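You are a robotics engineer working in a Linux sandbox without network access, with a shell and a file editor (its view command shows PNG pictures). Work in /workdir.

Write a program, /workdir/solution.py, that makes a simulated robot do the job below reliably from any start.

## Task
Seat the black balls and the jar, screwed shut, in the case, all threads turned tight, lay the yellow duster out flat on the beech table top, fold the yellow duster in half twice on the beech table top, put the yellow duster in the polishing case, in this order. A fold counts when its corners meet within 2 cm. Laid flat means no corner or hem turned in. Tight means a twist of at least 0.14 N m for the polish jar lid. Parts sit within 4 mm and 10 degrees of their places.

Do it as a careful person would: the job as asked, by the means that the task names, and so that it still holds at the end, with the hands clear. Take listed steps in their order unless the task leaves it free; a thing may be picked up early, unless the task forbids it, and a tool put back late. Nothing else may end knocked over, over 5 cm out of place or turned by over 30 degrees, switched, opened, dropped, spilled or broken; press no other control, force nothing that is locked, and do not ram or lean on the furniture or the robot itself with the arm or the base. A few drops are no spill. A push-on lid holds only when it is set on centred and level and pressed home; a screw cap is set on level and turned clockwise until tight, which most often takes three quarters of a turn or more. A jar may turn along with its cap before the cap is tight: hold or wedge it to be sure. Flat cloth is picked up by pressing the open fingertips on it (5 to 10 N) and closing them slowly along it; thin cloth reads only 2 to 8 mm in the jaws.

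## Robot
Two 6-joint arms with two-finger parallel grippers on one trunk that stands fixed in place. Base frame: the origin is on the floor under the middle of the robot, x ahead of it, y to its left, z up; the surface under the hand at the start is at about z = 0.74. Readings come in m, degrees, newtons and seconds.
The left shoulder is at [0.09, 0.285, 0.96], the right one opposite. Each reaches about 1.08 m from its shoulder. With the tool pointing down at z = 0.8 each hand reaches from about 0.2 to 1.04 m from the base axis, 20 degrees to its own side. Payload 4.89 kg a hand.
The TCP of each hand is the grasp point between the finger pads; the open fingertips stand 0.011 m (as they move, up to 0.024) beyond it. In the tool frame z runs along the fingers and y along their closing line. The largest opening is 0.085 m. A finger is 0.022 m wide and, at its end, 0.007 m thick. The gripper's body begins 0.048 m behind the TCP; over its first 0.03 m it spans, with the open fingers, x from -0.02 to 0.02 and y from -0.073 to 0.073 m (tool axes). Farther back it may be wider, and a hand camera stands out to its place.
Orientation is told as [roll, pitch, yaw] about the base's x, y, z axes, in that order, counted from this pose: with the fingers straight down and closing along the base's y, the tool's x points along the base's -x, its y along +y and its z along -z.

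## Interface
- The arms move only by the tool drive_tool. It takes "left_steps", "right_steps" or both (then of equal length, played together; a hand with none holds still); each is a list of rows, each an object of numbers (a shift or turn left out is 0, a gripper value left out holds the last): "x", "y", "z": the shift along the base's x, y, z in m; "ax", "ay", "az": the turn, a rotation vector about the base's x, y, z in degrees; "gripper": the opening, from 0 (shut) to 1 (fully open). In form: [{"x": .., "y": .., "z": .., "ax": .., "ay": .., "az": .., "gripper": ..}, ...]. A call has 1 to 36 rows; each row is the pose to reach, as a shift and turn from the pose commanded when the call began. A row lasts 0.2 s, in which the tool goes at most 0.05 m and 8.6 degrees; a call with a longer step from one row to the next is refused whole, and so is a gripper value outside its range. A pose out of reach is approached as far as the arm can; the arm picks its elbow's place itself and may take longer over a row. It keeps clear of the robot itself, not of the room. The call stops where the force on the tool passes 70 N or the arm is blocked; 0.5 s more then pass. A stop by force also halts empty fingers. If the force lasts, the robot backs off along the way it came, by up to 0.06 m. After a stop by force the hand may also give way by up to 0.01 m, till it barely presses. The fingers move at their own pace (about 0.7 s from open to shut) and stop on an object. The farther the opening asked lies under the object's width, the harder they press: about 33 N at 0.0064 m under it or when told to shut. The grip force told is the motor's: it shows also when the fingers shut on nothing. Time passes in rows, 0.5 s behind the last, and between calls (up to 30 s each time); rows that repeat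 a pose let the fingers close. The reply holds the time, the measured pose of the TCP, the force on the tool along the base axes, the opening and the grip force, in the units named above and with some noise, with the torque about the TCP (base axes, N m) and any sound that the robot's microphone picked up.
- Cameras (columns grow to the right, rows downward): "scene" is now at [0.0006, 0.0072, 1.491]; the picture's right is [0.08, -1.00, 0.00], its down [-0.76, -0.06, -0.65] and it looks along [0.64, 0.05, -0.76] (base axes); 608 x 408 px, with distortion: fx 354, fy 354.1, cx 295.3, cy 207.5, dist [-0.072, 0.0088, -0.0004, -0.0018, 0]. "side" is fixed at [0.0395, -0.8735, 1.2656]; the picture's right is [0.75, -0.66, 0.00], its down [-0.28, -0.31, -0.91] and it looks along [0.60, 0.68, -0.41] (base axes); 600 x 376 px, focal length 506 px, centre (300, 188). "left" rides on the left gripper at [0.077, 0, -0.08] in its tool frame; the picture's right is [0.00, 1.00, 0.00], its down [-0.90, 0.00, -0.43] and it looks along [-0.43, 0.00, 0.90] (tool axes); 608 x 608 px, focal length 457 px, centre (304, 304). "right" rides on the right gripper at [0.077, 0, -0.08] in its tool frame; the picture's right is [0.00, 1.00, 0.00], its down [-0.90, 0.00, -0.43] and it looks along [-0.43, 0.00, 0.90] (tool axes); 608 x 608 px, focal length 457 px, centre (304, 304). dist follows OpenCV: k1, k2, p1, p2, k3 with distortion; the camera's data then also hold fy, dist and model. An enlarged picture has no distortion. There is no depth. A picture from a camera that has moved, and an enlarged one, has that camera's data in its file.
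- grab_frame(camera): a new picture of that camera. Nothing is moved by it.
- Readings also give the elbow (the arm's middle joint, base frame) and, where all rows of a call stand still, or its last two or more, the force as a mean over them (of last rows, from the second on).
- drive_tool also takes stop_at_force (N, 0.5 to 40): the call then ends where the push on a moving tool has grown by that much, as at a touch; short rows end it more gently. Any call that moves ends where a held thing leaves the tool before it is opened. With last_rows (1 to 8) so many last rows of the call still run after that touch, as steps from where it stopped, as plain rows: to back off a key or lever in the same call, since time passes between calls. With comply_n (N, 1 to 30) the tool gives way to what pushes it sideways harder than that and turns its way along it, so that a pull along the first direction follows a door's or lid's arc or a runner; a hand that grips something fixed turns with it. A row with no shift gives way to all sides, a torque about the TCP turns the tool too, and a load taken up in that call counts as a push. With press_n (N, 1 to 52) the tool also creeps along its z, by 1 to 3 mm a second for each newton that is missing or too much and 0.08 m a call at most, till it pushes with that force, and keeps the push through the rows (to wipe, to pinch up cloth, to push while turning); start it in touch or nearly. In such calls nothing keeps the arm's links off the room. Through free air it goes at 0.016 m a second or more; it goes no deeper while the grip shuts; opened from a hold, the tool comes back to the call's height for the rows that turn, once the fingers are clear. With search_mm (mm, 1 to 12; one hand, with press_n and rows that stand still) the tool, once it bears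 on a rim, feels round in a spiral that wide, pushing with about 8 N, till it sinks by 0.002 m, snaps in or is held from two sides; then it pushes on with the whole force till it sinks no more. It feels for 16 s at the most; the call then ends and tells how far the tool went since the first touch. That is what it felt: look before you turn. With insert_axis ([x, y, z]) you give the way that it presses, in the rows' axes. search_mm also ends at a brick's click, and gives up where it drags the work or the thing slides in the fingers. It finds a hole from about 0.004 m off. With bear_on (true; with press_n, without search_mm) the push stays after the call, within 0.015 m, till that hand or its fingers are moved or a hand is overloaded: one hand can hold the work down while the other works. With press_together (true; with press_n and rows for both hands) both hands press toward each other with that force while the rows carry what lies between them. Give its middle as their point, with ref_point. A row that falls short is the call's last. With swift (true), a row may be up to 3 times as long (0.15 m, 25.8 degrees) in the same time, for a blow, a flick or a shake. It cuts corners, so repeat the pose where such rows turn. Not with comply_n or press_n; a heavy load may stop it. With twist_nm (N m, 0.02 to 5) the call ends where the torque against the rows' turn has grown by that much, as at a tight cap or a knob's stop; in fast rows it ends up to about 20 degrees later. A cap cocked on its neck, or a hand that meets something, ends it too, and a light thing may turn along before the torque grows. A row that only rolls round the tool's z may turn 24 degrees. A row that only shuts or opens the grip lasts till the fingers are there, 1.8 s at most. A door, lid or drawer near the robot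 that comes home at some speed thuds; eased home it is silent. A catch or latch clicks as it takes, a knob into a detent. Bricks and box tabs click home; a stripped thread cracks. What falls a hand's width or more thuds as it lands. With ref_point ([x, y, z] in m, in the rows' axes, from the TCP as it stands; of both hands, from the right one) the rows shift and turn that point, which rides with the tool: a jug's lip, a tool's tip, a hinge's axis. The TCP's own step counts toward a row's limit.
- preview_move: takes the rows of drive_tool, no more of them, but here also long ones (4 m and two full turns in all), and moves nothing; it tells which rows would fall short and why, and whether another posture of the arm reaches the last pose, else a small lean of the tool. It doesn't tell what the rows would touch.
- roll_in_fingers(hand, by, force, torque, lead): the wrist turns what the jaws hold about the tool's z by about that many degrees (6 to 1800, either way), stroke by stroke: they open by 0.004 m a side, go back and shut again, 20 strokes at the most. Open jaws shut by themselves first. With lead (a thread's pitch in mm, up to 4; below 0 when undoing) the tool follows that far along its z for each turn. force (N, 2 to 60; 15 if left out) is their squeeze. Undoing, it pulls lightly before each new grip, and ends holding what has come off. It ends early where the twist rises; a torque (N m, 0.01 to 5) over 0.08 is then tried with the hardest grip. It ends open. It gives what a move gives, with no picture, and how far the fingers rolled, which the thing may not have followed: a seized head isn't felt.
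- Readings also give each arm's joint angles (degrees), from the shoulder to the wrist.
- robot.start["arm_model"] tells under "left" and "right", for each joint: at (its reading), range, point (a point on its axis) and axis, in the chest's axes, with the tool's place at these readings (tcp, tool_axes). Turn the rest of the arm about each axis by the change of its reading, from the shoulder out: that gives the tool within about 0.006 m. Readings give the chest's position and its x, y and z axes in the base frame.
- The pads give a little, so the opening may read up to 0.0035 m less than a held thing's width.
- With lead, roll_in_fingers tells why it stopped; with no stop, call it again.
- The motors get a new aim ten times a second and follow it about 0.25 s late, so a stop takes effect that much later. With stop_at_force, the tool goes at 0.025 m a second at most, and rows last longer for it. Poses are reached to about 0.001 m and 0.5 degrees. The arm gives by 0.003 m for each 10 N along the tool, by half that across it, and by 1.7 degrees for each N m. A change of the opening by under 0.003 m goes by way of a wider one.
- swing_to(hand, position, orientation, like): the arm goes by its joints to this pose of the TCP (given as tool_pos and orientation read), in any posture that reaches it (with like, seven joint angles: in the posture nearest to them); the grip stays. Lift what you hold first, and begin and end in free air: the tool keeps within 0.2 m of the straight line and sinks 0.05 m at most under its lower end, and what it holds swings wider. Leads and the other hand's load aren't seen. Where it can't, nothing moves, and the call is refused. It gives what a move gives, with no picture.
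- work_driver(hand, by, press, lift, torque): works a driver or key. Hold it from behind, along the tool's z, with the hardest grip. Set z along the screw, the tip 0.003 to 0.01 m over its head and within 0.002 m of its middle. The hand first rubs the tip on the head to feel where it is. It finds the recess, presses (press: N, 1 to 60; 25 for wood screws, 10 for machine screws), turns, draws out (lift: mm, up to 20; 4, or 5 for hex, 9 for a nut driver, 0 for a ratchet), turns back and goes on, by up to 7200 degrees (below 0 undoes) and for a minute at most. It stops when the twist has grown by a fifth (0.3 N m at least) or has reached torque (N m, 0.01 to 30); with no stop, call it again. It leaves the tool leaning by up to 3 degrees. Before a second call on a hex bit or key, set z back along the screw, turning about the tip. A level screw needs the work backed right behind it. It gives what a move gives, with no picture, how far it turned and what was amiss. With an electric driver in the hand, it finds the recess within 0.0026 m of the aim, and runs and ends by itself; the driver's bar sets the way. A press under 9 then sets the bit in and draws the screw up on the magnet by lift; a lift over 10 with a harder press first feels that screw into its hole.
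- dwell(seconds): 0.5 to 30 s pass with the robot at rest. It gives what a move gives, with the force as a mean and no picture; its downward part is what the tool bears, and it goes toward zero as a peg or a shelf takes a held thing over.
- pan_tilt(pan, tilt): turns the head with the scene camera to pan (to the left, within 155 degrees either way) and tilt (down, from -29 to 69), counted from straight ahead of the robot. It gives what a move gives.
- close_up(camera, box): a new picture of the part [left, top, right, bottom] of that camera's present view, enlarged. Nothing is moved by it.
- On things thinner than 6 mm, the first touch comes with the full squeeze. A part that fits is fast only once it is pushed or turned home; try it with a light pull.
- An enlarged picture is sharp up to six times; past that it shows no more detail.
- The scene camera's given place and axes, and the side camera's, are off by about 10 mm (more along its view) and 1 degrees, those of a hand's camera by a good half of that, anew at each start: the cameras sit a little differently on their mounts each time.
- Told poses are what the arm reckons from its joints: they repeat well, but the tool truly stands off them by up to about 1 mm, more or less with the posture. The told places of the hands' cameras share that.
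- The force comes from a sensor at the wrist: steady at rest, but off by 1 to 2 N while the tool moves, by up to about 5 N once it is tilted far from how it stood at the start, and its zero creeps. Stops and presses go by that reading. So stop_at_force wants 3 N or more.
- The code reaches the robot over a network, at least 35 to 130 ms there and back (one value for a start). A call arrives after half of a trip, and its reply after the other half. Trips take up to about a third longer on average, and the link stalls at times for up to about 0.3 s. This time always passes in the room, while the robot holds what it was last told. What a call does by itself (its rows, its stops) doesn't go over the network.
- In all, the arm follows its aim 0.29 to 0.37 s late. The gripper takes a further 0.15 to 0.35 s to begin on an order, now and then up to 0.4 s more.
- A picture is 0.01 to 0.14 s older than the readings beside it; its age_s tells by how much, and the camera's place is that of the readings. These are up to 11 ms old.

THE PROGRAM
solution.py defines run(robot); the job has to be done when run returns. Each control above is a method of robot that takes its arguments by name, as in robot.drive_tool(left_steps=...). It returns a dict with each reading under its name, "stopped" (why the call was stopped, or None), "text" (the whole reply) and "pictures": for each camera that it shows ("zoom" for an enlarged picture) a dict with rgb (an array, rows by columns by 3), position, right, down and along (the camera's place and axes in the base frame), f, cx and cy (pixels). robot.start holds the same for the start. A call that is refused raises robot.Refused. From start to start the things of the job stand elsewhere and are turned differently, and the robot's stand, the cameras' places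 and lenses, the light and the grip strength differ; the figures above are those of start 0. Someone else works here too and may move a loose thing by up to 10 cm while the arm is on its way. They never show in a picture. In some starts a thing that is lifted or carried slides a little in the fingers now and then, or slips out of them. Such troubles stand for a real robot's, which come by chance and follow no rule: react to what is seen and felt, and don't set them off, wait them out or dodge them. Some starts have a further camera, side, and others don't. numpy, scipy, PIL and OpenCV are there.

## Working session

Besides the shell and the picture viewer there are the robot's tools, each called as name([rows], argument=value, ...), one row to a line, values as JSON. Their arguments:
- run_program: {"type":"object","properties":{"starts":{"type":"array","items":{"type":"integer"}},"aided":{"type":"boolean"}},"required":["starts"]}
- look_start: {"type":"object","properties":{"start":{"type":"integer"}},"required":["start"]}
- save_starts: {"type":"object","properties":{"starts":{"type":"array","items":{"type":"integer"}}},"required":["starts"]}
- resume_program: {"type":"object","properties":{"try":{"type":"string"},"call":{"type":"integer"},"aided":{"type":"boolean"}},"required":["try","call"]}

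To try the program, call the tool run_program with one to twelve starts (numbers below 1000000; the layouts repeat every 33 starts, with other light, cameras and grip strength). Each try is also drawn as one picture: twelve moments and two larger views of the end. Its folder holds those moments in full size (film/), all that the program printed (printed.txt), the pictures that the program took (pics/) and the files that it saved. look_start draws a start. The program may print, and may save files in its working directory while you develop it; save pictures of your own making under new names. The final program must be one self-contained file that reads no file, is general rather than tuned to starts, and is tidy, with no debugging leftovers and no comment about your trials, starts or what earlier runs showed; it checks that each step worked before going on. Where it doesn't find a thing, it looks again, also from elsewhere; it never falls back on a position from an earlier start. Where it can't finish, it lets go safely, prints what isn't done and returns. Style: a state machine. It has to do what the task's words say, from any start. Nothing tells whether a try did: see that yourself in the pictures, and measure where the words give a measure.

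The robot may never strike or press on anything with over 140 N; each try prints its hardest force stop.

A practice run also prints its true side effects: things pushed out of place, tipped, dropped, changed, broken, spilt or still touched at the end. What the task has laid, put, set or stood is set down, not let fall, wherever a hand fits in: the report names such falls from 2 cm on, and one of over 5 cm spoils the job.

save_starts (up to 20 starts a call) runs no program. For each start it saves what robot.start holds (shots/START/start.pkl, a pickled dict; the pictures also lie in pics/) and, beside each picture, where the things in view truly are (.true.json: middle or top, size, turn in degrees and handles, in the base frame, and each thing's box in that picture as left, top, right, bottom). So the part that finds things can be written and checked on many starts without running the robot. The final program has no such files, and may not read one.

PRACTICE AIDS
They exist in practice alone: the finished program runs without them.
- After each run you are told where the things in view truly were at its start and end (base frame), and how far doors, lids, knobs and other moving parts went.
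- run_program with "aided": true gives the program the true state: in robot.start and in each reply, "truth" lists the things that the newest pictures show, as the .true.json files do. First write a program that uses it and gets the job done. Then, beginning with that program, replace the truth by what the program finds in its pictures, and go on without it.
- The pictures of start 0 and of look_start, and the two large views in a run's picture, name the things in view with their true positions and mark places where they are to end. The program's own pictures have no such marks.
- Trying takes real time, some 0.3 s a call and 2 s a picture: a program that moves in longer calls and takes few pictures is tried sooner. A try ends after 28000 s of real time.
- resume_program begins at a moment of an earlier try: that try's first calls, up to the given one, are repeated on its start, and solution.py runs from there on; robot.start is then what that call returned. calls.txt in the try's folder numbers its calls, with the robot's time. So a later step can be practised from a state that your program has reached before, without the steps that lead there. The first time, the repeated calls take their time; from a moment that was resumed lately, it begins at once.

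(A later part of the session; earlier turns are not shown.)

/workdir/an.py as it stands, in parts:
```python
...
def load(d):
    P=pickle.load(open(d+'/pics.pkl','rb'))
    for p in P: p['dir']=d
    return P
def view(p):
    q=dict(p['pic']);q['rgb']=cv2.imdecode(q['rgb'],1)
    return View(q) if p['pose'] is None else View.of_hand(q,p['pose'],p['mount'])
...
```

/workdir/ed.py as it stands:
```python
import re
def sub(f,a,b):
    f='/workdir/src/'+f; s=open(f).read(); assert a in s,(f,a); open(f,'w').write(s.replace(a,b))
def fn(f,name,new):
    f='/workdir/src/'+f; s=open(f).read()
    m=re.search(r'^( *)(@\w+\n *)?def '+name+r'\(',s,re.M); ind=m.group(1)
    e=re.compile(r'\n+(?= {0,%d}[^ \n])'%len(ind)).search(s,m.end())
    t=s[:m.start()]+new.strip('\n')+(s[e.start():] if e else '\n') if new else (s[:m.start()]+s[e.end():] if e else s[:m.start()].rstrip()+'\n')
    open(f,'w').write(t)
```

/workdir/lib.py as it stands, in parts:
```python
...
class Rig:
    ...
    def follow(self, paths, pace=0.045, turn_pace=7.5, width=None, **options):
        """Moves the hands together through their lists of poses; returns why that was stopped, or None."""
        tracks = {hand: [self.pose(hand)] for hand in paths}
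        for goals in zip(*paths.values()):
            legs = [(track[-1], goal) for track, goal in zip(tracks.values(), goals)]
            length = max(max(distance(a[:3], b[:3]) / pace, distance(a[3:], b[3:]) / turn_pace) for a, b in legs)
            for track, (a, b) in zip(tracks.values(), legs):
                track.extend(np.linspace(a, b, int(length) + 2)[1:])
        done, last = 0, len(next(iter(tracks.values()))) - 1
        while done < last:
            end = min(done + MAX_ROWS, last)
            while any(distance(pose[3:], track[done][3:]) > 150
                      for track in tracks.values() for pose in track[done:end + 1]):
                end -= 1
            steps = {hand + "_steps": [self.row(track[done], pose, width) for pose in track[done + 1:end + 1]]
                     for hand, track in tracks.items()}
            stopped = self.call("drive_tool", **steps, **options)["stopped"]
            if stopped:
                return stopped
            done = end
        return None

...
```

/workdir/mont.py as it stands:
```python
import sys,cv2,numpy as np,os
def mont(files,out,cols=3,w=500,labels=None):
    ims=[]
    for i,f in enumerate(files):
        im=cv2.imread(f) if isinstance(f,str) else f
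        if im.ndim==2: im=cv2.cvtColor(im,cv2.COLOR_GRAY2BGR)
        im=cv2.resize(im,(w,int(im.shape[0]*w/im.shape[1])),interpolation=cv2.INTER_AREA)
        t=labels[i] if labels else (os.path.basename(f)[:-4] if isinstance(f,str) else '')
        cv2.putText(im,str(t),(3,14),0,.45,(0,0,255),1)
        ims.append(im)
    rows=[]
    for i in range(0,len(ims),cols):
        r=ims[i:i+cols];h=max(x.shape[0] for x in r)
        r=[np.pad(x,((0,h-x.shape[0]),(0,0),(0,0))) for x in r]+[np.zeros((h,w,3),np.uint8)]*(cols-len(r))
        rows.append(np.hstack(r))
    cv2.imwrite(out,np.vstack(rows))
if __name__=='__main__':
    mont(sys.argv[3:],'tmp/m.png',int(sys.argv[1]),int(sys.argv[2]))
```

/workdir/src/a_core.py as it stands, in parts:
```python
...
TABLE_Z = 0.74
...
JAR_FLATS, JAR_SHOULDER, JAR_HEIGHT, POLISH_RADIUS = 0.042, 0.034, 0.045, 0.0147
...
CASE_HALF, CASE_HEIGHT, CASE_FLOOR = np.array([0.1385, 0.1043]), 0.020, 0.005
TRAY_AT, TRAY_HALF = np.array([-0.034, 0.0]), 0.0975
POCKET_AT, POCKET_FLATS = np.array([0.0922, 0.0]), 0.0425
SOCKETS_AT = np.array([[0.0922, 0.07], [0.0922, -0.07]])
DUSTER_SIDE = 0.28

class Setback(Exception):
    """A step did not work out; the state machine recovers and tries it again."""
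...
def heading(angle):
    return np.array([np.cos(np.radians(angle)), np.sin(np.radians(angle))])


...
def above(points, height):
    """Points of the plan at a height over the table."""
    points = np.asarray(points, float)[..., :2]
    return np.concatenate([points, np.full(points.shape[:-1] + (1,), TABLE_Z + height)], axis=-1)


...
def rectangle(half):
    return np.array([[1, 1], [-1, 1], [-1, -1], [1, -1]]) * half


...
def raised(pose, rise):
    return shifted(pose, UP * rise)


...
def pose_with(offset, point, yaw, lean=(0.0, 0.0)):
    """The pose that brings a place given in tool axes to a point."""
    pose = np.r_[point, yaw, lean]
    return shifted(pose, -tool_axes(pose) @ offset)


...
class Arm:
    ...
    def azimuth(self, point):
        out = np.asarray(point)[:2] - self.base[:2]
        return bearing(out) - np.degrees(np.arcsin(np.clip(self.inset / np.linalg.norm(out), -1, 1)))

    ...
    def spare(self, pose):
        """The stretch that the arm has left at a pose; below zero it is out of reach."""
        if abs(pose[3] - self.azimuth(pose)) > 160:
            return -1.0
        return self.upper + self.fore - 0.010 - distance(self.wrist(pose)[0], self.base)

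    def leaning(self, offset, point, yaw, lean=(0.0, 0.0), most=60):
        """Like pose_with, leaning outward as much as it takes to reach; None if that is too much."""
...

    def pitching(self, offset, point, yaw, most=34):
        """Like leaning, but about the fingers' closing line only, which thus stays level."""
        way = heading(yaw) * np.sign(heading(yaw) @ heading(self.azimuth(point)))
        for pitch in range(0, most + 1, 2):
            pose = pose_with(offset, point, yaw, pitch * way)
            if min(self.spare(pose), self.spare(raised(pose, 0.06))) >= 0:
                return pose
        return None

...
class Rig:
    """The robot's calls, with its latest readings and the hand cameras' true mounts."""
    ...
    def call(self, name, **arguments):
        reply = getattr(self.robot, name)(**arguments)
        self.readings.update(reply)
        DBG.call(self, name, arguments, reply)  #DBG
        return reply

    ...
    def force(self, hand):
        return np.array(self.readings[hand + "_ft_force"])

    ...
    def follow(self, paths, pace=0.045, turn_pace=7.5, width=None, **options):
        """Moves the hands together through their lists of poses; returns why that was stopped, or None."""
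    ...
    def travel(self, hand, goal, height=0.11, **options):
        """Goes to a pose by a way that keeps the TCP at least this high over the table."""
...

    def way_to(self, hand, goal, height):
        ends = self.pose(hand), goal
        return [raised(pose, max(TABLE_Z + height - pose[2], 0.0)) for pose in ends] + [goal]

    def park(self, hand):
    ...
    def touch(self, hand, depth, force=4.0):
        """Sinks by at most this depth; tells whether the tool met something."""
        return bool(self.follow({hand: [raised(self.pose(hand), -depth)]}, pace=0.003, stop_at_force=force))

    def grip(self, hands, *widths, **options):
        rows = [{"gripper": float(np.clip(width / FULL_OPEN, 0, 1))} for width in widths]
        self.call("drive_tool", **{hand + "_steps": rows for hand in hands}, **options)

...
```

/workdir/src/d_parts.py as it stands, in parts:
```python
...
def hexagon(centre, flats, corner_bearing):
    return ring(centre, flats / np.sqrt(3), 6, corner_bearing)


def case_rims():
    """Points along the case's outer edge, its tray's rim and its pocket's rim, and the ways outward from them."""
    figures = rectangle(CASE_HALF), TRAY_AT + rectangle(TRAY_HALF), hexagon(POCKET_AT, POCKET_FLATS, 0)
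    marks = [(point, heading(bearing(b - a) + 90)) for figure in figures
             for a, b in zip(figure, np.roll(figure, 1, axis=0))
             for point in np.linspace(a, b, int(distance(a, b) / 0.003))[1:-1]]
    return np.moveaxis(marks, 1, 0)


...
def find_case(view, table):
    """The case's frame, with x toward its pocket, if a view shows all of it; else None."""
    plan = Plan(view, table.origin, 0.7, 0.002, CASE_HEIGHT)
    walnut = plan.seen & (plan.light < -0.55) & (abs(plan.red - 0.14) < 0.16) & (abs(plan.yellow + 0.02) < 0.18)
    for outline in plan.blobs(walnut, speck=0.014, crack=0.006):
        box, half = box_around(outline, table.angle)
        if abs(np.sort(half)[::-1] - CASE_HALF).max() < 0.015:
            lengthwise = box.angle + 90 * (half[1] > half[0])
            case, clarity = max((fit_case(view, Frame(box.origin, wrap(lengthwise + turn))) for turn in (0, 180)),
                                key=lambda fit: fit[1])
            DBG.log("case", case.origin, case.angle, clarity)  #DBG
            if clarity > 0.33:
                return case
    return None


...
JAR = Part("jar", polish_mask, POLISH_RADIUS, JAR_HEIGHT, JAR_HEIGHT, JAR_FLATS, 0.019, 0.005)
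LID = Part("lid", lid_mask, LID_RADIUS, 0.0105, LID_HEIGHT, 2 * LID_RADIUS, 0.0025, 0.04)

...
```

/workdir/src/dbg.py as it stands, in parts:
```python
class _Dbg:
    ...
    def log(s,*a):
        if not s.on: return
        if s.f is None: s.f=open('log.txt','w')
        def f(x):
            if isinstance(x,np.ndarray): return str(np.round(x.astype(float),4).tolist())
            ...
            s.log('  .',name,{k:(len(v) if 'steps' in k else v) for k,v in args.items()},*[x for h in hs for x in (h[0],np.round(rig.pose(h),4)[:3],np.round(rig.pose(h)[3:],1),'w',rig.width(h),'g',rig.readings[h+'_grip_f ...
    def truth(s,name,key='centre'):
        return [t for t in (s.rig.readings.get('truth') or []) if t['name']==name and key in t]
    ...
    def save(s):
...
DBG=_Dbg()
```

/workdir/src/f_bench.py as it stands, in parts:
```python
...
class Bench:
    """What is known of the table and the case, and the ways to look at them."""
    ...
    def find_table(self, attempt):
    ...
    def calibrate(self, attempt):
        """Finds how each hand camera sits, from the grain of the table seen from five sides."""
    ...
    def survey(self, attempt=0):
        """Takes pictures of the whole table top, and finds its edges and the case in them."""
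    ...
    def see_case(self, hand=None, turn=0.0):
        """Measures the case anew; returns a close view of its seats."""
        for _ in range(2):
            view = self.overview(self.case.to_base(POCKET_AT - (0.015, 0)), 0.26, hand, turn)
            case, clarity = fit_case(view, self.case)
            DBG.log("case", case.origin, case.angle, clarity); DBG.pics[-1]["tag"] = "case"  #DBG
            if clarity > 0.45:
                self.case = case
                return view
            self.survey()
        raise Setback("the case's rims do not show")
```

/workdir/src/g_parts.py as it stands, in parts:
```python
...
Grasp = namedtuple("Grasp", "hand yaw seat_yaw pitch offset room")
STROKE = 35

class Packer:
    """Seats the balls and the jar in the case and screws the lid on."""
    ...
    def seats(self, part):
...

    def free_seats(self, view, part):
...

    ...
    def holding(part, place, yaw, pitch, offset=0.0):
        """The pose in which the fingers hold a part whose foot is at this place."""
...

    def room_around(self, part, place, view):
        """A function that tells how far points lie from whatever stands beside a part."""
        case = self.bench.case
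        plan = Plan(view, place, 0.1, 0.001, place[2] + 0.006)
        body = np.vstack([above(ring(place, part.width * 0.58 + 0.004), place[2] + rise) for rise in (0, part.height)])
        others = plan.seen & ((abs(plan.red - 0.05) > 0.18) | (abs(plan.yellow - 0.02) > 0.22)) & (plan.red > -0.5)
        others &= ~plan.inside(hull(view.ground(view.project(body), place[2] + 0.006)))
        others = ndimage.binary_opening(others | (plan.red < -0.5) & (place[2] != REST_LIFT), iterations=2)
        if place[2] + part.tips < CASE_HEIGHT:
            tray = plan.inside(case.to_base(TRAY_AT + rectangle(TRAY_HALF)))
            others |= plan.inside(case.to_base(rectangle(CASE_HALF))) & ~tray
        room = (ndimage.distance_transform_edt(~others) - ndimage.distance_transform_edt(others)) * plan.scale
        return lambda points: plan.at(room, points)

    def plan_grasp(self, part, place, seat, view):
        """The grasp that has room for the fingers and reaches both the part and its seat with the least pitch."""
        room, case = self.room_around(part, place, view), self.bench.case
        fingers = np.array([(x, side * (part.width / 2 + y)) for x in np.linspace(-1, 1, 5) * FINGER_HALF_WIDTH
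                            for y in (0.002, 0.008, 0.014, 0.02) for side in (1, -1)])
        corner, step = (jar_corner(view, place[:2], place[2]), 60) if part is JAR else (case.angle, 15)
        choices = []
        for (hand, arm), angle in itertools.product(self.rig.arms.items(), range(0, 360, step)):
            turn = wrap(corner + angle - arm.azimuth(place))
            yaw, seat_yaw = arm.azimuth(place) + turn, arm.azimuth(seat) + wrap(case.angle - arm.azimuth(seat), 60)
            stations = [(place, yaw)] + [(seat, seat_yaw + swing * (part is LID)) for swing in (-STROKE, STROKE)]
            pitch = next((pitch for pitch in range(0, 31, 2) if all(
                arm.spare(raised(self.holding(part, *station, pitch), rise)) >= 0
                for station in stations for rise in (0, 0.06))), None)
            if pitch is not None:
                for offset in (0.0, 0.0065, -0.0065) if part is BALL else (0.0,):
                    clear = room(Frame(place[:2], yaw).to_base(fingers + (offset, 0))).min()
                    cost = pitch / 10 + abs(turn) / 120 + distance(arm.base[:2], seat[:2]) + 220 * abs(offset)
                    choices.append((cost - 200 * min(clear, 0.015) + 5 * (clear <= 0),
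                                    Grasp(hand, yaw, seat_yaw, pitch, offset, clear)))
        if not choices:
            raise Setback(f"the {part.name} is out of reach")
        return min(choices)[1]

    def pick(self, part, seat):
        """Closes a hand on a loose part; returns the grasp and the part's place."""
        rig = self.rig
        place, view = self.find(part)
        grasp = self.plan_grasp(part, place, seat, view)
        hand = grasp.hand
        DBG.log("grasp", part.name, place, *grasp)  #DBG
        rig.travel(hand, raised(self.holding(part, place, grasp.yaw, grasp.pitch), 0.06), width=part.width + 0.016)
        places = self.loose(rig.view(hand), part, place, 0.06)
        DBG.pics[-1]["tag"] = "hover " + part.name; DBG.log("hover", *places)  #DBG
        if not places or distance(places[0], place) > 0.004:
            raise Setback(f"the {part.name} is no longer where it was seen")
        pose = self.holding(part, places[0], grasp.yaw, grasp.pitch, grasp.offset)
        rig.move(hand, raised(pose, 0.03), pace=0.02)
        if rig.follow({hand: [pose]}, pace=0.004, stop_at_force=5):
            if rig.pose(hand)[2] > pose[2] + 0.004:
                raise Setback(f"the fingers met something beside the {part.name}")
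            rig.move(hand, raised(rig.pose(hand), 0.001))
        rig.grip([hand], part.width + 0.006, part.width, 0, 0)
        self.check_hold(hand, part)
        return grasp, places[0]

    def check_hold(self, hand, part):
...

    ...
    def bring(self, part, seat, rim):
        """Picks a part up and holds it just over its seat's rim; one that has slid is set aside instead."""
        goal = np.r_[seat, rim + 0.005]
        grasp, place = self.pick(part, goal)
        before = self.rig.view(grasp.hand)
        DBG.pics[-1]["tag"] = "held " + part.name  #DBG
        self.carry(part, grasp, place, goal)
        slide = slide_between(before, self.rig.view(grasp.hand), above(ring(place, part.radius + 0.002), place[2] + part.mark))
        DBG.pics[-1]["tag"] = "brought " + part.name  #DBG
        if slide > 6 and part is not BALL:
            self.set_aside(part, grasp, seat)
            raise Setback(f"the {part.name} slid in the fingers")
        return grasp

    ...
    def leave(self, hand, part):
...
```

```bash
cd /workdir && for s in 0 1 3 20; do echo == $s; grep -E "jar over|slide" runs/007_start$s/log.txt | cut -d' ' -f3- | tr '\n' ';'; echo; sed -n '/LIDSTART/,$p' runs/007_start$s/log.txt | grep -v -E "grab_frame|black ball|polishing case|'polish jar'," | sed -e "s/'name': 'polish jar lid', //; s/drive_tool//; s/'right_steps'//; s/'insert_axis': .0, 0, -1.,//" | awk -v s=$s '(s==20||s==0||NR<5)' | cut -c1-330 | head -24; done; grep " case " runs/007_start12/log.txt | tail -3;  grep " case " runs/007_start31/log.txt | tail -3
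```

```text
== 0
slide [0.0, 0.0] 0.8198;slide [0.0, 0.0] 0.8290;slide [0.0, 0.0] 0.9717;jar over home [0.0004, 0.0004, 0.0007];slide [0.0, 0.0] 0.9152;
#115 t174.4 LIDSTART Grasp(hand='right', yaw=np.float64(30.023917877372423), seat_yaw=np.float64(0.023917877372429786), pitch=0, offset=0.0, room=np.float64(0.047))
#116 t176.2   .  {: 11, 'stop_at_force': 4.0} r [0.8069, -0.2345, 0.8105] [-0.2, 0.2, -0.3] w 0.0408 g 32.2000 F [-0.3, -0.7, 1.3] Tz -0.0100 stopped in row 5 (right hand): the force on the tool changed by as much as was asked; the commanded pose now lies on the row's line, as far along as the tool got
#117 t176.2 TRUE set {'centre': [0.807, -0.235, 0.792], 'yaw': -113.0, 'tilt': 0, 'foot_top_z': [0.786, 0.798]}
#118 t179.3   .  {: 12, 'press_n': 5,  'twist_nm': 0.2} r [0.807, -0.2343, 0.8103] [-29.6, 0.0, -0.1] w 0.0408 g 32.8000 F [-2.4, -0.5, 4.8] Tz 0.0300 
#119 t179.3 TRUE stroke {'centre': [0.807, -0.235, 0.791], 'yaw': -142.0, 'tilt': 0, 'foot_top_z': [0.785, 0.798]}
#120 t181.6   .  {: 1} r [0.807, -0.2343, 0.8104] [-29.6, 0.0, 0.0] w 0.0508 g 0.1000 F [-1.7, 0.3, 1.1] Tz 0.0100 
#121 t185.3   .  {: 15} r [0.807, -0.2348, 0.8092] [29.7, -0.0, 0.1] w 0.0508 g 0.1000 F [-0.6, -0.8, 0.6] Tz -0.0200 
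#122 t187.1   .  {: 2} r [0.8069, -0.2347, 0.8093] [29.6, -0.0, 0.1] w 0.0408 g 24.5000 F [-0.4, -0.8, 1.0] Tz 0.0000 
#123 t190.2   .  {: 12, 'press_n': 5,  'twist_nm': 0.2} r [0.8069, -0.2344, 0.8088] [-29.6, 0.1, 0.2] w 0.0408 g 24.9000 F [-1.7, 1.5, 4.2] Tz 0.0500 
#124 t190.2 TRUE stroke {'centre': [0.807, -0.235, 0.791], 'yaw': 158.0, 'tilt': 0, 'foot_top_z': [0.785, 0.797]}
#125 t191.9   .  {: 1} r [0.8068, -0.2343, 0.8088] [-29.7, 0.1, 0.0] w 0.0508 g 0.1000 F [-0.8, -0.7, 0.5] Tz 0.0100 
#126 t195.5   .  {: 15} r [0.807, -0.2355, 0.8078] [30.1, 0.0, 0.0] w 0.0508 g 0.1000 F [-1.0, -0.8, 0.7] Tz -0.0100 
#127 t197.0   .  {: 2} r [0.8068, -0.2351, 0.8079] [30.1, -0.1, 0.1] w 0.0408 g 24.7000 F [-1.0, -0.6, 1.5] Tz -0.0100 
#128 t200.0   .  {: 12, 'press_n': 5,  'twist_nm': 0.2} r [0.8067, -0.2341, 0.807] [-29.9, -0.0, -0.1] w 0.0408 g 24.3000 F [-2.2, -0.3, 4.0] Tz 0.0300 
#129 t200.0 TRUE stroke {'centre': [0.807, -0.235, 0.79], 'yaw': 99.0, 'tilt': 0, 'foot_top_z': [0.784, 0.797]}
#130 t201.8   .  {: 1} r [0.8067, -0.2341, 0.8071] [-29.9, -0.0, -0.1] w 0.0508 g 0.0000 F [-0.3, -0.6, 0.3] Tz -0.0100 
#131 t205.4   .  {: 15} r [0.8079, -0.235, 0.8062] [29.8, 0.0, 0.0] w 0.0508 g 0.0000 F [-0.1, -0.6, 0.7] Tz 0.0000 
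#132 t206.9   .  {: 2} r [0.8077, -0.2346, 0.8064] [29.8, 0.0, 0.0] w 0.0408 g 24.7000 F [-0.4, -0.3, 0.5] Tz 0.0100 
#133 t210.0   .  {: 12, 'press_n': 5,  'twist_nm': 0.2} r [0.8075, -0.2349, 0.8059] [-29.9, 0.2, -0.1] w 0.0408 g 24.2000 F [0.7, 0.0, 5.8] Tz 0.0500 
#134 t210.0 TRUE stroke {'centre': [0.807, -0.235, 0.79], 'yaw': 39.0, 'tilt': 0, 'foot_top_z': [0.784, 0.796]}
#135 t212.2   .  {: 1} r [0.8076, -0.2349, 0.8059] [-30.0, 0.1, -0.0] w 0.0508 g 0.0000 F [-0.5, -0.1, 1.3] Tz 0.0000 
#136 t216.0   .  {: 16} r [0.8062, -0.2348, 0.8039] [30.2, -0.3, -0.2] w 0.0508 g 0.1000 F [-0.2, -0.5, 0.9] Tz 0.0000 
#137 t218.2   .  {: 2} r [0.8064, -0.235, 0.8041] [30.2, -0.3, -0.2] w 0.0408 g 19.9000 F [0.1, -0.3, 0.9] Tz -0.0100 
#138 t221.3   .  {: 12, 'press_n': 5,  'twist_nm': 0.2} r [0.8064, -0.2343, 0.8035] [-30.0, 0.0, 0.0] w 0.0408 g 19.9000 F [-1.8, -1.4, 6.1] Tz 0.0300 
== 1
slide [0.0, 0.0] 0.8832;slide [1.0, 14.0] 0.0765;slide [0.0, 0.0] 0.9851;jar over home [0.0005, 0.0002, -0.0002];slide [0.0, -1.0] 0.9069;
#113 t179.4 LIDSTART Grasp(hand='right', yaw=np.float64(29.841648337003306), seat_yaw=np.float64(-0.15835166299668302), pitch=0, offset=0.0, room=np.float64(0.058))
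#114 t181.0   .  {: 11, 'stop_at_force': 4.0} r [0.8057, -0.2354, 0.8143] [-0.0, 0.5, -0.1] w 0.0412 g 27.6000 F [0.2, 0.7, -0.6] Tz -0.0300 stopped in row 4 (right hand): the force on the tool changed by as much as was asked; the commanded pose now lies on the row's line, as far along as the tool got
#115 t181.0 TRUE set {'centre': [0.807, -0.235, 0.795], 'yaw': 36.0, 'tilt': 3, 'foot_top_z': [0.787, 0.803]}
#116 t184.3   .  {: 12, 'press_n': 5,  'twist_nm': 0.2} r [0.8049, -0.2355, 0.8116] [-30.3, -0.3, 0.3] w 0.0412 g 27.5000 F [-2.2, -0.8, 4.2] Tz 0.0100 
== 3
slide [0.0, 0.0] 0.8698;slide [0.0, 0.0] 0.8789;slide [0.0, 0.0] 0.4449;jar over home [0.0, -0.0003, 0.0003];slide [0.0, -1.0] 0.9114;
#115 t179.9 LIDSTART Grasp(hand='right', yaw=np.float64(15.00390383923467), seat_yaw=np.float64(0.0039038392346810724), pitch=0, offset=0.0, room=np.float64(0.1161077086157504))
#116 t181.7   .  {: 11, 'stop_at_force': 4.0} r [0.9055, -0.2848, 0.8123] [0.0, 0.0, 0.1] w 0.0408 g 22.6000 F [-1.1, -0.5, -0.9] Tz -0.0200 stopped in row 5 (right hand): the force on the tool changed by as much as was asked; the commanded pose now lies on the row's line, as far along as the tool got
#117 t181.7 TRUE set {'centre': [0.906, -0.285, 0.794], 'yaw': -138.0, 'tilt': 2, 'foot_top_z': [0.787, 0.801]}
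#118 t184.9   .  {: 12, 'press_n': 5,  'twist_nm': 0.2} r [0.9047, -0.2851, 0.8098] [-30.3, 0.4, -0.1] w 0.0408 g 22.6000 F [-2.2, -0.4, 5.0] Tz 0.0300 
== 20
slide [0.0, 0.0] 0.7834;slide [0.0, 0.0] 0.8033;slide [0.0, 0.0] 0.8523;jar over home [-0.0003, -0.0001, -0.0001];slide [0.0, 0.0] 0.8736;
#117 t198.6 LIDSTART Grasp(hand='right', yaw=np.float64(45.070153793491905), seat_yaw=np.float64(0.07015379349190987), pitch=10, offset=0.0, room=np.float64(0.016))
#118 t200.3   .  {: 11, 'stop_at_force': 4.0} r [0.9519, -0.1855, 0.8153] [-0.2, 10.1, 0.3] w 0.0405 g 22.8000 F [-0.3, 0.5, -1.0] Tz -0.0200 stopped in row 5 (right hand): the force on the tool changed by as much as was asked; the commanded pose now lies on the row's line, as far along as the tool got
#119 t200.3 TRUE set {'centre': [0.957, -0.186, 0.795], 'yaw': -80.0, 'tilt': 3, 'foot_top_z': [0.787, 0.802]}
#120 t203.6   .  {: 12, 'press_n': 5,  'twist_nm': 0.2} r [0.9518, -0.1827, 0.8127] [-29.6, 8.7, -5.1] w 0.0405 g 23.6000 F [-2.0, 1.3, 4.8] Tz 0.0800 
#121 t203.6 TRUE stroke {'centre': [0.956, -0.186, 0.792], 'yaw': -109.0, 'tilt': 2, 'foot_top_z': [0.785, 0.799]}
#122 t205.6   .  {: 1} r [0.9518, -0.1828, 0.8127] [-29.6, 8.7, -5.2] w 0.0508 g 0.1000 F [-0.3, -0.9, 0.7] Tz 0.0400 
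#123 t209.3   .  {: 15} r [0.953, -0.1878, 0.8106] [29.9, 8.7, 5.0] w 0.0508 g 0.1000 F [0.2, 0.1, 0.7] Tz 0.0100 
#124 t211.8   .  {: 2} r [0.9528, -0.1877, 0.8109] [29.9, 8.6, 5.1] w 0.0407 g 13.1000 F [-0.1, 0.4, 0.4] Tz 0.0100 
#125 t215.4   .  {: 12, 'press_n': 5,  'twist_nm': 0.2} r [0.9525, -0.1836, 0.8103] [-30.0, 8.7, -5.1] w 0.0407 g 12.9000 F [-0.4, 0.6, 5.6] Tz 0.0500 
#126 t215.4 TRUE stroke {'centre': [0.955, -0.186, 0.791], 'yaw': -168.0, 'tilt': 0, 'foot_top_z': [0.785, 0.797]}
#127 t217.3   .  {: 1} r [0.9525, -0.1836, 0.8103] [-30.0, 8.7, -5.1] w 0.0513 g 0.1000 F [-0.2, -0.2, 0.3] Tz 0.0200 
#128 t221.3   .  {: 16} r [0.9531, -0.1877, 0.8085] [30.0, 8.7, 4.8] w 0.0513 g 0.1000 F [-0.3, -0.1, 0.5] Tz 0.0200 
#129 t223.7   .  {: 2} r [0.9526, -0.1874, 0.8085] [30.0, 8.4, 4.8] w 0.0407 g 13.2000 F [-0.3, -0.2, 0.0] Tz 0.0200 
#130 t226.9   .  {: 12, 'press_n': 5,  'twist_nm': 0.2} r [0.9524, -0.1838, 0.8079] [-29.9, 9.1, -5.1] w 0.0407 g 13.4000 F [-1.2, 0.4, 5.2] Tz 0.0400 
#131 t226.9 TRUE stroke {'centre': [0.956, -0.186, 0.79], 'yaw': 132.0, 'tilt': 0, 'foot_top_z': [0.784, 0.797]}
#132 t228.8   .  {: 1} r [0.9524, -0.1838, 0.8079] [-29.9, 8.9, -5.1] w 0.0508 g 0.2000 F [0.0, -0.2, 0.1] Tz 0.0100 
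#133 t232.8   .  {: 16} r [0.9526, -0.187, 0.8067] [30.2, 8.5, 4.9] w 0.0508 g 0.0000 F [-0.2, 0.0, 0.3] Tz 0.0300 
#134 t235.1   .  {: 2} r [0.9526, -0.1872, 0.8067] [30.2, 8.5, 4.9] w 0.0405 g 13.2000 F [-0.4, 0.0, 0.4] Tz 0.0200 
#135 t238.4   .  {: 12, 'press_n': 5,  'twist_nm': 0.2} r [0.9527, -0.184, 0.8062] [-30.1, 8.6, -4.9] w 0.0405 g 12.7000 F [0.1, -1.7, 3.9] Tz 0.0500 
#136 t238.4 TRUE stroke {'centre': [0.956, -0.186, 0.79], 'yaw': 72.0, 'tilt': 0, 'foot_top_z': [0.784, 0.796]}
#137 t241.0   .  {: 1} r [0.9527, -0.184, 0.8063] [-30.0, 8.6, -4.9] w 0.0508 g 0.0000 F [-0.3, -0.5, 0.3] Tz 0.0200 
#138 t245.0   .  {: 16} r [0.9525, -0.1866, 0.8047] [29.9, 8.7, 5.0] w 0.0508 g 0.1000 F [-0.1, -0.2, 0.5] Tz 0.0100 
#139 t247.4   .  {: 2} r [0.9527, -0.1869, 0.8049] [29.9, 8.7, 5.0] w 0.0407 g 13.8000 F [0.0, -0.2, 0.6] Tz 0.0100 
#140 t250.6   .  {: 12, 'press_n': 5,  'twist_nm': 0.2} r [0.9526, -0.1836, 0.8044] [-29.6, 8.9, -5.2] w 0.0407 g 13.5000 F [-1.3, -2.2, 6.1] Tz 0.0500 
#259 t416.3 case [0.7625, -0.2853] 0.0014 0.4921
#262 t420.9 case [0.7631, -0.2834] 0.0124 0.4424
#273 t439.5 case [0.7626, -0.285] 0.0057 0.4910
#279 t477.8 case [0.9125, -0.1843] 0.2896 0.5022
#282 t482.2 case [0.9118, -0.1821] 0.3654 0.3616
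#293 t503.9 case [0.9121, -0.1838] 0.2699 0.5043
```

```bash
cd /workdir && for s in 0 1 3 20; do echo == $s; sed -n '/LIDSTART/,$p' runs/007_start$s/log.txt | grep -E "twist_nm|dwell|jar lid|\] *$" | sed -e "s/'name': 'polish jar lid', //; s/drive_tool.*0.2}//" | tail -7 | head -5| cut -c1-330 ; done; cat > tmp/b.py <<'E'
from an import *
ims=[];lab=[]
def add(s,tag,k):
    P=[p for p in load(f'runs/007_start{s}') if p['tag']==tag];p=P[k];ims.append(view(p).rgb[...,::-1].copy());lab.append(f"{s} {tag} #{p['n']}")
for a in [(12,'case',-1),(31,'case',-1),(1,'held ball',1),(1,'brought ball',1),(0,'end',0)]: add(*a)
mont(ims,'tmp/m.png',5,330,lab)
E
python3 - < tmp/b.py
```

```text
== 0
#139 t221.3 TRUE stroke {'centre': [0.807, -0.235, 0.789], 'yaw': -20.0, 'tilt': 0, 'foot_top_z': [0.783, 0.795]}
#143 t230.1   .  r [0.8071, -0.2343, 0.8032] [23.1, 0.1, 0.0] w 0.0404 g 19.6000 F [-1.3, -0.5, 1.1] Tz -0.0100 stopped in row 4 (right hand): the torque grew by the amount asked; the commanded pose is now the measured one
#144 t230.1 TRUE stroke {'centre': [0.807, -0.235, 0.789], 'yaw': -26.0, 'tilt': 0, 'foot_top_z': [0.783, 0.795]}
#145 t231.7   . dwell {'seconds': 1} 
#145 t231.7 [0.14, -0.14, 0.0]
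== 1
#137 t228.1 TRUE stroke {'centre': [0.805, -0.235, 0.79], 'yaw': 128.0, 'tilt': 0, 'foot_top_z': [0.783, 0.796]}
#141 t236.6   .  r [0.8058, -0.2349, 0.8033] [21.9, 0.1, -0.1] w 0.0407 g 20.3000 F [-0.6, -0.7, 0.9] Tz -0.0300 stopped in row 4 (right hand): the torque grew by the amount asked; the commanded pose is now the measured one
#142 t236.6 TRUE stroke {'centre': [0.805, -0.235, 0.79], 'yaw': 120.0, 'tilt': 0, 'foot_top_z': [0.783, 0.796]}
#143 t238.3   . dwell {'seconds': 1} 
#143 t238.3 [0.11, -0.04, -0.01]
== 3
#129 t206.6 TRUE stroke {'centre': [0.905, -0.285, 0.791], 'yaw': 72.0, 'tilt': 0, 'foot_top_z': [0.784, 0.797]}
#133 t216.7   .  r [0.9056, -0.2849, 0.8035] [-25.5, 0.1, -0.0] w 0.0408 g 13.1000 F [0.0, 0.3, 0.9] Tz -0.0100 stopped in row 12 (right hand): the torque grew by the amount asked; the commanded pose is now the measured one
#134 t216.7 TRUE stroke {'centre': [0.905, -0.285, 0.79], 'yaw': 18.0, 'tilt': 0, 'foot_top_z': [0.784, 0.796]}
#135 t218.3   . dwell {'seconds': 1} 
#135 t218.3 [0.07, -0.08, -0.01]
== 20
#141 t250.6 TRUE stroke {'centre': [0.956, -0.186, 0.79], 'yaw': 13.0, 'tilt': 0, 'foot_top_z': [0.783, 0.796]}
#145 t259.8   .  r [0.952, -0.1869, 0.8032] [24.0, 9.1, 4.4] w 0.0405 g 14.3000 F [0.9, -0.4, 1.5] Tz -0.0600 stopped in row 4 (right hand): the torque grew by the amount asked; the commanded pose is now the measured one
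#146 t259.8 TRUE stroke {'centre': [0.955, -0.186, 0.79], 'yaw': 7.0, 'tilt': 0, 'foot_top_z': [0.783, 0.796]}
#147 t261.5   . dwell {'seconds': 1} 
#147 t261.5 [0.03, 0.04, -0.02]
```

View /workdir/tmp/m.png

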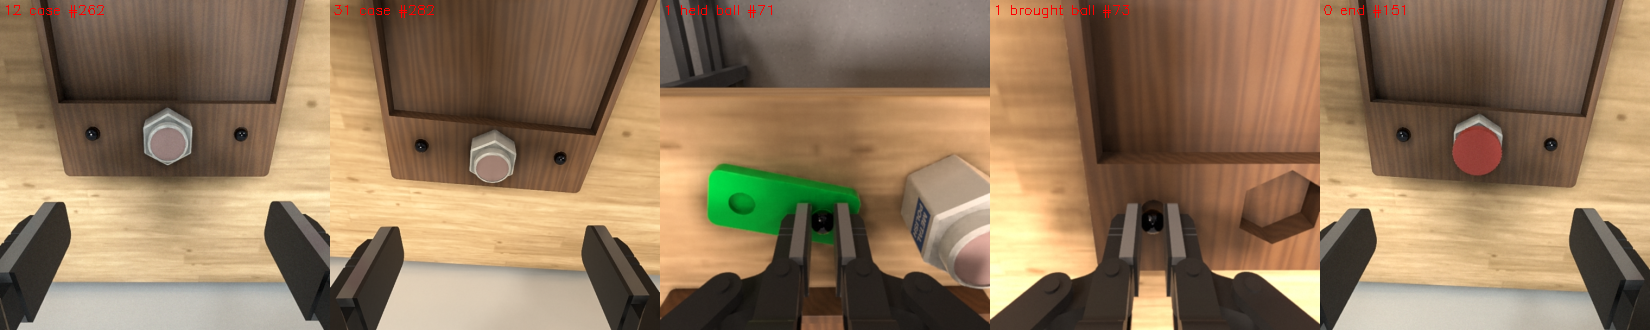

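```bash
cd /workdir && python3 - <<'E'
from ed import *
sub('d_parts.py','''    """Points along the case's outer edge, its tray's rim and its pocket's rim, and the ways outward from them."""
    figures = rectangle(CASE_HALF), TRAY_AT + rectangle(TRAY_HALF), hexagon(POCKET_AT, POCKET_FLATS, 0)''','''    """Points along the case's outer edge and its tray's rim, and the ways outward from them."""
    figures = rectangle(CASE_HALF), TRAY_AT + rectangle(TRAY_HALF)''')
sub('a_core.py',"POCKET_AT, POCKET_FLATS = np.array([0.0922, 0.0]), 0.0425","POCKET_AT = np.array([0.0922, 0.0])")
sub('f_bench.py',"clarity > 0.45","clarity > 0.33")
sub('d_parts.py',"0.0025, 0.04)","0.0025, 0.045)")
sub('g_parts.py',"STROKE = 35","STROKE, TIGHT = 40, 0.22")
sub('g_parts.py',"slide > 6 and","slide > 4.5 and")
open('src/g_parts.py','a').write('''
    def swing(self, grasp, seat, turn, **options):
        """Swings the hand round the jar's axis until it is turned this far from its middle posture."""
        yaws = np.linspace(self.rig.pose(grasp.hand)[3], grasp.seat_yaw + turn, 15)[1:]
        way = [self.holding(LID, np.r_[seat, LID.seated + 0.001], yaw, grasp.pitch) for yaw in yaws]
        return self.rig.follow({grasp.hand: way}, **options)

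    def stroke(self, grasp, seat, sense):
        """Grips the lid anew and turns it, clockwise for a sense of -1; tells how far, and if it came to a stop."""
        rig, hand = self.rig, grasp.hand
        rig.grip([hand], LID.width + 0.012)
        self.swing(grasp, seat, -sense * STROKE)
        rig.grip([hand], LID.width, 0)
        self.check_hold(hand, LID)
        start = rig.pose(hand)[3]
        stopped = self.swing(grasp, seat, sense * STROKE, press_n=6, insert_axis=[0, 0, -1], twist_nm=0.3 + 0.12 * sense)
        return abs(rig.pose(hand)[3] - start), bool(stopped)

    def tighten(self, grasp, seat):
        """Turns the held lid on by single degrees; tells whether the twist, read at rest, came to be tight."""
        rig, hand = self.rig, grasp.hand
        lever = above(seat, LID.seated) - rig.pose(hand)[:3]

        def twist():
            return rig.readings[hand + "_ft_torque"][2] - np.cross(lever, rig.force(hand))[2]

        rest = twist()
        for _ in range(12):
            rig.call("drive_tool", **{hand + "_steps": [{"az": -1.0}] * 2}, ref_point=lever.tolist(),
                     press_n=12, insert_axis=[0, 0, -1])
            DBG.log("twist", twist() - rest)  #DBG
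            if twist() - rest > TIGHT:
                return True
        return False

    def screw_lid(self):
        """Sets the lid on the jar, which the pocket keeps from turning, and screws it tight."""
        rig = self.rig
        on_jar = not self.free_seats(self.bench.see_case(), LID)
        seat = self.seats(LID)[0]
        if on_jar:
            place = np.r_[seat, LID.seated]
            grasp = self.plan_grasp(LID, place, place, lambda points: np.ones(1))
            rig.travel(grasp.hand, self.holding(LID, place, grasp.seat_yaw, grasp.pitch), 0.14, width=LID.width + 0.02)
        else:
            grasp = self.bring(LID, seat, JAR.seated + JAR_HEIGHT)
            rig.touch(grasp.hand, 0.014, force=8)
        turned = 0.0
        for _ in range(10):
            turn, stopped = self.stroke(grasp, seat, -1)
            turned += turn
            DBG.log("turned", turned, stopped)  #DBG
            if stopped and self.tighten(grasp, seat):
                break
        else:
            raise Setback("the lid does not come tight")
        if turned < 150 and not on_jar:
            for _ in range(int(turned / (2 * STROKE)) + 2):
                self.stroke(grasp, seat, 1)
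            raise Setback("the lid came to a stop too early")
        DBG.hook(self, grasp, seat)  #DBG
        self.leave(grasp.hand, LID)
        return not self.free_seats(self.bench.see_case(), LID)
''')
sub('g_parts.py',"def plan_grasp(self, part, place, seat, view):","def plan_grasp(self, part, place, seat, room):")
sub('g_parts.py',"        room, case = self.room_around(part, place, view), self.bench.case\n","        case = self.bench.case\n")
sub('g_parts.py',"self.plan_grasp(part, place, seat, view)","self.plan_grasp(part, place, seat, self.room_around(part, place, view))")
sub('dbg.py',"    def truth(s,","    def hook(s,*a): pass\n    def truth(s,")
fn('a_core.py','pitching','''
    def pitching(self, offset, point, yaw, tilt=0.0, most=34):
        """Like leaning, but about the fingers' closing line only, which thus stays level."""
        sense = np.sign(heading(yaw) @ heading(self.azimuth(point))) or 1.0
        for pitch in np.arange(tilt * sense, most + 1, 2) * sense:
            pose = pose_with(offset, point, yaw, pitch * heading(yaw))
            if min(self.spare(pose), self.spare(raised(pose, 0.04))) >= 0:
                return pose
        return None

    def lifted(self, pose, height):
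        """A pose over the given one with the TCP at least this high, leaning as reach asks."""
        point = above(pose, max(height, pose[2] - TABLE_Z))
        reached = self.leaning(np.zeros(3), point, pose[3], pose[4:])
        return np.r_[point, pose[3:]] if reached is None else reached
''')
fn('a_core.py','way_to','''
    def way_to(self, hand, goal, height):
        return [self.arms[hand].lifted(pose, height) for pose in (self.pose(hand), goal)] + [goal]
''')
sub('a_core.py',"DUSTER_SIDE = 0.28","DUSTER_SIDE = 0.293")
E
cat > exp/e5.py <<'E'
def run(robot):
    rig=Rig(robot); DBG.rig=rig; DBG.on=True; b=Bench(rig); p=Packer(b)
    def T(tag):
        rig.view('right'); DBG.pics[-1]['tag']=tag
        for n in('polish jar','polish jar lid'):
            for t in DBG.truth(n): DBG.log('TRUE',tag,{k:v for k,v in t.items() if k not in('box','size')})
    def hook(p,g,seat):
        T('tight')
        for i in range(2): p.tighten(g,seat); T('more')
    DBG.hook=hook
    try:
        b.find_table(0); b.calibrate(0); DBG.tag='survey'; b.survey(); DBG.tag=''
        for f in (p.seat_jar,p.screw_lid):
            for i in range(4):
                try:
                    if f(): break
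                except Setback as e:
                    DBG.log('SETBACK',e); print(e); rig.grip(['right'],.06); rig.follow({'right':[raised(rig.pose('right'),.05)]})
            else: return
    finally: DBG.save()
E
python3 build.py dbg exp/e5.py
```

```text
(no output)
```

run_program(starts=[3,10,31,45], aided=true)

```text
start 3: the program crashed; ended at 73 s after 47 calls; force stops 0; side effects: none; picture: runs/008_start3/film.png
truly, at the start (base frame, m): polish jar middle [0.606, -0.455, 0.763], turned -111.0 degrees; black ball middle [0.71, -0.464, 0.746], turned 165.0 degrees; black ball middle [0.658, -0.037, 0.746], turned -55.0 degrees; polish jar lid middle [0.723, -0.019, 0.746], turned -124.0 degrees; yellow duster middle [0.77, 0.311, 0.76], its own corners [[0.752, 0.31, 0.745], [0.776, 0.208, 0.742], [0.724, 0.309, 0.802], [0.814, 0.446, 0.743]], 19% lying open; beech table top top [0.843, 0.03, 0.74], turned 90.0 degrees; polishing case top [0.779, -0.285, 0.745], turned -90.0 degrees; ball rest middle [0.617, -0.368, 0.744], turned 0.0 degrees
truly, at the end (base frame, m): polish jar middle [0.606, -0.455, 0.763], turned -111.0 degrees; black ball middle [0.71, -0.464, 0.746], turned 165.0 degrees; black ball middle [0.658, -0.037, 0.746], turned -55.0 degrees; polish jar lid middle [0.723, -0.019, 0.746], turned -124.0 degrees; yellow duster middle [0.77, 0.311, 0.76], its own corners [[0.752, 0.31, 0.745], [0.776, 0.208, 0.742], [0.724, 0.309, 0.802], [0.814, 0.446, 0.743]], 19% lying open; beech table top top [0.843, 0.03, 0.74], turned 90.0 degrees; polishing case top [0.779, -0.285, 0.745], turned -90.0 degrees; ball rest middle [0.617, -0.368, 0.744], turned 0.0 degrees; polishing case middle [0.813, -0.285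, 0.75], turned -90.0 degrees
Traceback (most recent call last):
  File "solution.py", line 1121, in run
    if f(): break
       ~^^
  File "solution.py", line 991, in seat_jar
    grasp = self.bring(JAR, free[0], CASE_HEIGHT)
  File "solution.py", line 954, in bring
    grasp, place = self.pick(part, goal)
                   ~~~~~~~~~^^^^^^^^^^^^
  File "solution.py", line 912, in pick
    grasp = self.plan_grasp(part, place, seat, self.room_around(part, place, view))
  File "solution.py", line 889, in plan_grasp
    corner, step = (jar_corner(view, place[:2], place[2]), 60) if part is JAR else (case.angle, 15)
                               ^^^^
NameError: name 'view' is not defined. Did you mean: 'View'?

start 10: the program crashed; ended at 70 s after 46 calls; force stops 0; side effects: none; picture: runs/008_start10/film.png
truly, at the start (base frame, m): polish jar middle [0.475, -0.491, 0.763], turned -69.0 degrees; black ball middle [0.233, -0.771, 0.746], turned -24.0 degrees; black ball middle [0.163, -0.675, 0.746], turned -87.0 degrees; polish jar lid middle [0.335, -0.531, 0.746], turned -160.0 degrees; yellow duster middle [0.912, -0.26, 0.757], its own corners [[0.917, -0.239, 0.741], [0.84, -0.313, 0.741], [0.987, -0.338, 0.741], [0.978, -0.172, 0.741]], 29% lying open; beech table top top [0.688, -0.504, 0.74], turned 45.0 degrees; polishing case top [0.42, -0.682, 0.745], turned -135.0 degrees; ball rest middle [0.247, -0.626, 0.744], turned -45.0 degrees
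truly, at the end (base frame, m): polish jar middle [0.475, -0.491, 0.763], turned -69.0 degrees; polish jar lid middle [0.335, -0.531, 0.746], turned -160.0 degrees; yellow duster middle [0.912, -0.26, 0.757], its own corners [[0.917, -0.239, 0.741], [0.84, -0.313, 0.741], [0.987, -0.338, 0.741], [0.978, -0.172, 0.741]], 29% lying open; beech table top top [0.688, -0.504, 0.74], turned 45.0 degrees; polishing case top [0.42, -0.682, 0.745], turned -135.0 degrees; polishing case middle [0.444, -0.706, 0.75], turned -135.0 degrees; ball rest middle [0.247, -0.626, 0.744], turned -45.0 degrees
Traceback (most recent call last):
  File "solution.py", line 1121, in run
    if f(): break
       ~^^
  File "solution.py", line 991, in seat_jar
    grasp = self.bring(JAR, free[0], CASE_HEIGHT)
  File "solution.py", line 954, in bring
    grasp, place = self.pick(part, goal)
                   ~~~~~~~~~^^^^^^^^^^^^
  File "solution.py", line 912, in pick
    grasp = self.plan_grasp(part, place, seat, self.room_around(part, place, view))
  File "solution.py", line 889, in plan_grasp
    corner, step = (jar_corner(view, place[:2], place[2]), 60) if part is JAR else (case.angle, 15)
                               ^^^^
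NameError: name 'view' is not defined. Did you mean: 'View'?

start 31: the program crashed; ended at 73 s after 47 calls; force stops 0; side effects: none; picture: runs/008_start31/film.png
truly, at the start (base frame, m): polish jar middle [0.706, -0.131, 0.763], turned 15.0 degrees; black ball middle [0.685, -0.198, 0.746], turned -125.0 degrees; black ball middle [0.759, 0.073, 0.746], turned -46.0 degrees; polish jar lid middle [0.823, -0.358, 0.746], turned 70.0 degrees; yellow duster middle [0.896, 0.485, 0.76], its own corners [[0.929, 0.459, 0.741], [0.864, 0.374, 0.759], [0.867, 0.515, 0.79], [0.945, 0.629, 0.741]], 26% lying open; beech table top top [0.943, 0.13, 0.74], turned 90.0 degrees; polishing case top [0.879, -0.185, 0.745], turned -90.0 degrees; ball rest middle [0.717, -0.268, 0.744], turned 0.0 degrees; polishing case middle [0.913, -0.185, 0.75], turned -90.0 degrees
truly, at the end (base frame, m): polish jar middle [0.706, -0.131, 0.763], turned 15.0 degrees; black ball middle [0.685, -0.198, 0.746], turned -125.0 degrees; black ball middle [0.759, 0.073, 0.746], turned -46.0 degrees; polish jar lid middle [0.823, -0.358, 0.746], turned 70.0 degrees; yellow duster middle [0.896, 0.485, 0.76], its own corners [[0.929, 0.459, 0.741], [0.864, 0.374, 0.759], [0.867, 0.515, 0.79], [0.945, 0.629, 0.741]], 26% lying open; beech table top top [0.943, 0.13, 0.74], turned 90.0 degrees; polishing case top [0.879, -0.185, 0.745], turned -90.0 degrees; ball rest middle [0.717, -0.268, 0.744], turned 0.0 degrees; polishing case middle [0.913, -0.185, 0.75], turned -90.0 degrees
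Traceback (most recent call last):
  File "solution.py", line 1121, in run
    if f(): break
       ~^^
  File "solution.py", line 991, in seat_jar
    grasp = self.bring(JAR, free[0], CASE_HEIGHT)
  File "solution.py", line 954, in bring
    grasp, place = self.pick(part, goal)
                   ~~~~~~~~~^^^^^^^^^^^^
  File "solution.py", line 912, in pick
    grasp = self.plan_grasp(part, place, seat, self.room_around(part, place, view))
  File "solution.py", line 889, in plan_grasp
    corner, step = (jar_corner(view, place[:2], place[2]), 60) if part is JAR else (case.angle, 15)
                               ^^^^
NameError: name 'view' is not defined. Did you mean: 'View'?

start 45: the program crashed; ended at 73 s after 47 calls; force stops 0; side effects: none; picture: runs/008_start45/film.png
truly, at the start (base frame, m): polish jar middle [0.708, -0.464, 0.763], turned -115.0 degrees; black ball middle [0.599, -0.207, 0.746], turned -95.0 degrees; black ball middle [0.578, -0.326, 0.751], turned -79.0 degrees; polish jar lid middle [0.672, -0.104, 0.746], turned -151.0 degrees; yellow duster middle [0.776, 0.351, 0.762], its own corners [[0.786, 0.357, 0.74], [0.767, 0.25, 0.742], [0.723, 0.362, 0.765], [0.825, 0.466, 0.741]], 23% lying open; beech table top top [0.793, 0.03, 0.74], turned 90.0 degrees; polishing case top [0.729, -0.285, 0.745], turned -90.0 degrees; ball rest middle [0.571, -0.306, 0.744], turned 23.0 degrees; polishing case middle [0.763, -0.285, 0.75], turned -90.0 degrees
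truly, at the end (base frame, m): polish jar middle [0.708, -0.464, 0.763], turned -115.0 degrees; black ball middle [0.599, -0.207, 0.746], turned -95.0 degrees; black ball middle [0.578, -0.326, 0.751], turned -79.0 degrees; polish jar lid middle [0.672, -0.104, 0.746], turned -151.0 degrees; yellow duster middle [0.776, 0.351, 0.762], its own corners [[0.786, 0.357, 0.74], [0.767, 0.25, 0.742], [0.723, 0.362, 0.765], [0.825, 0.466, 0.741]], 23% lying open; beech table top top [0.793, 0.03, 0.74], turned 90.0 degrees; polishing case top [0.729, -0.285, 0.745], turned -90.0 degrees; polishing case middle [0.763, -0.285, 0.75], turned -90.0 degrees; ball rest middle [0.571, -0.306, 0.744], turned 23.0 degrees
Traceback (most recent call last):
  File "solution.py", line 1121, in run
    if f(): break
       ~^^
  File "solution.py", line 991, in seat_jar
    grasp = self.bring(JAR, free[0], CASE_HEIGHT)
  File "solution.py", line 954, in bring
    grasp, place = self.pick(part, goal)
                   ~~~~~~~~~^^^^^^^^^^^^
  File "solution.py", line 912, in pick
    grasp = self.plan_grasp(part, place, seat, self.room_around(part, place, view))
  File "solution.py", line 889, in plan_grasp
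    corner, step = (jar_corner(view, place[:2], place[2]), 60) if part is JAR else (case.angle, 15)
                               ^^^^
NameError: name 'view' is not defined. Did you mean: 'View'?
```

```bash
cd /workdir && for s in 3 10 31 45; do echo == $s; grep -E "^#[0-9]+ t[0-9.]+ (jar over|slide|twist|turned|TRUE|SETB)" runs/008_start$s/log.txt | cut -d' ' -f3- | sed "s/'name': 'polish//; s/'centre': //; s/'foot_top_z'://" | tr '\n' ';'; echo; grep -o -i -E "sound.*|crack.*|heard.*" runs/008_start$s/log.txt; done
```

```text
== 3

== 10

== 31

== 45
```

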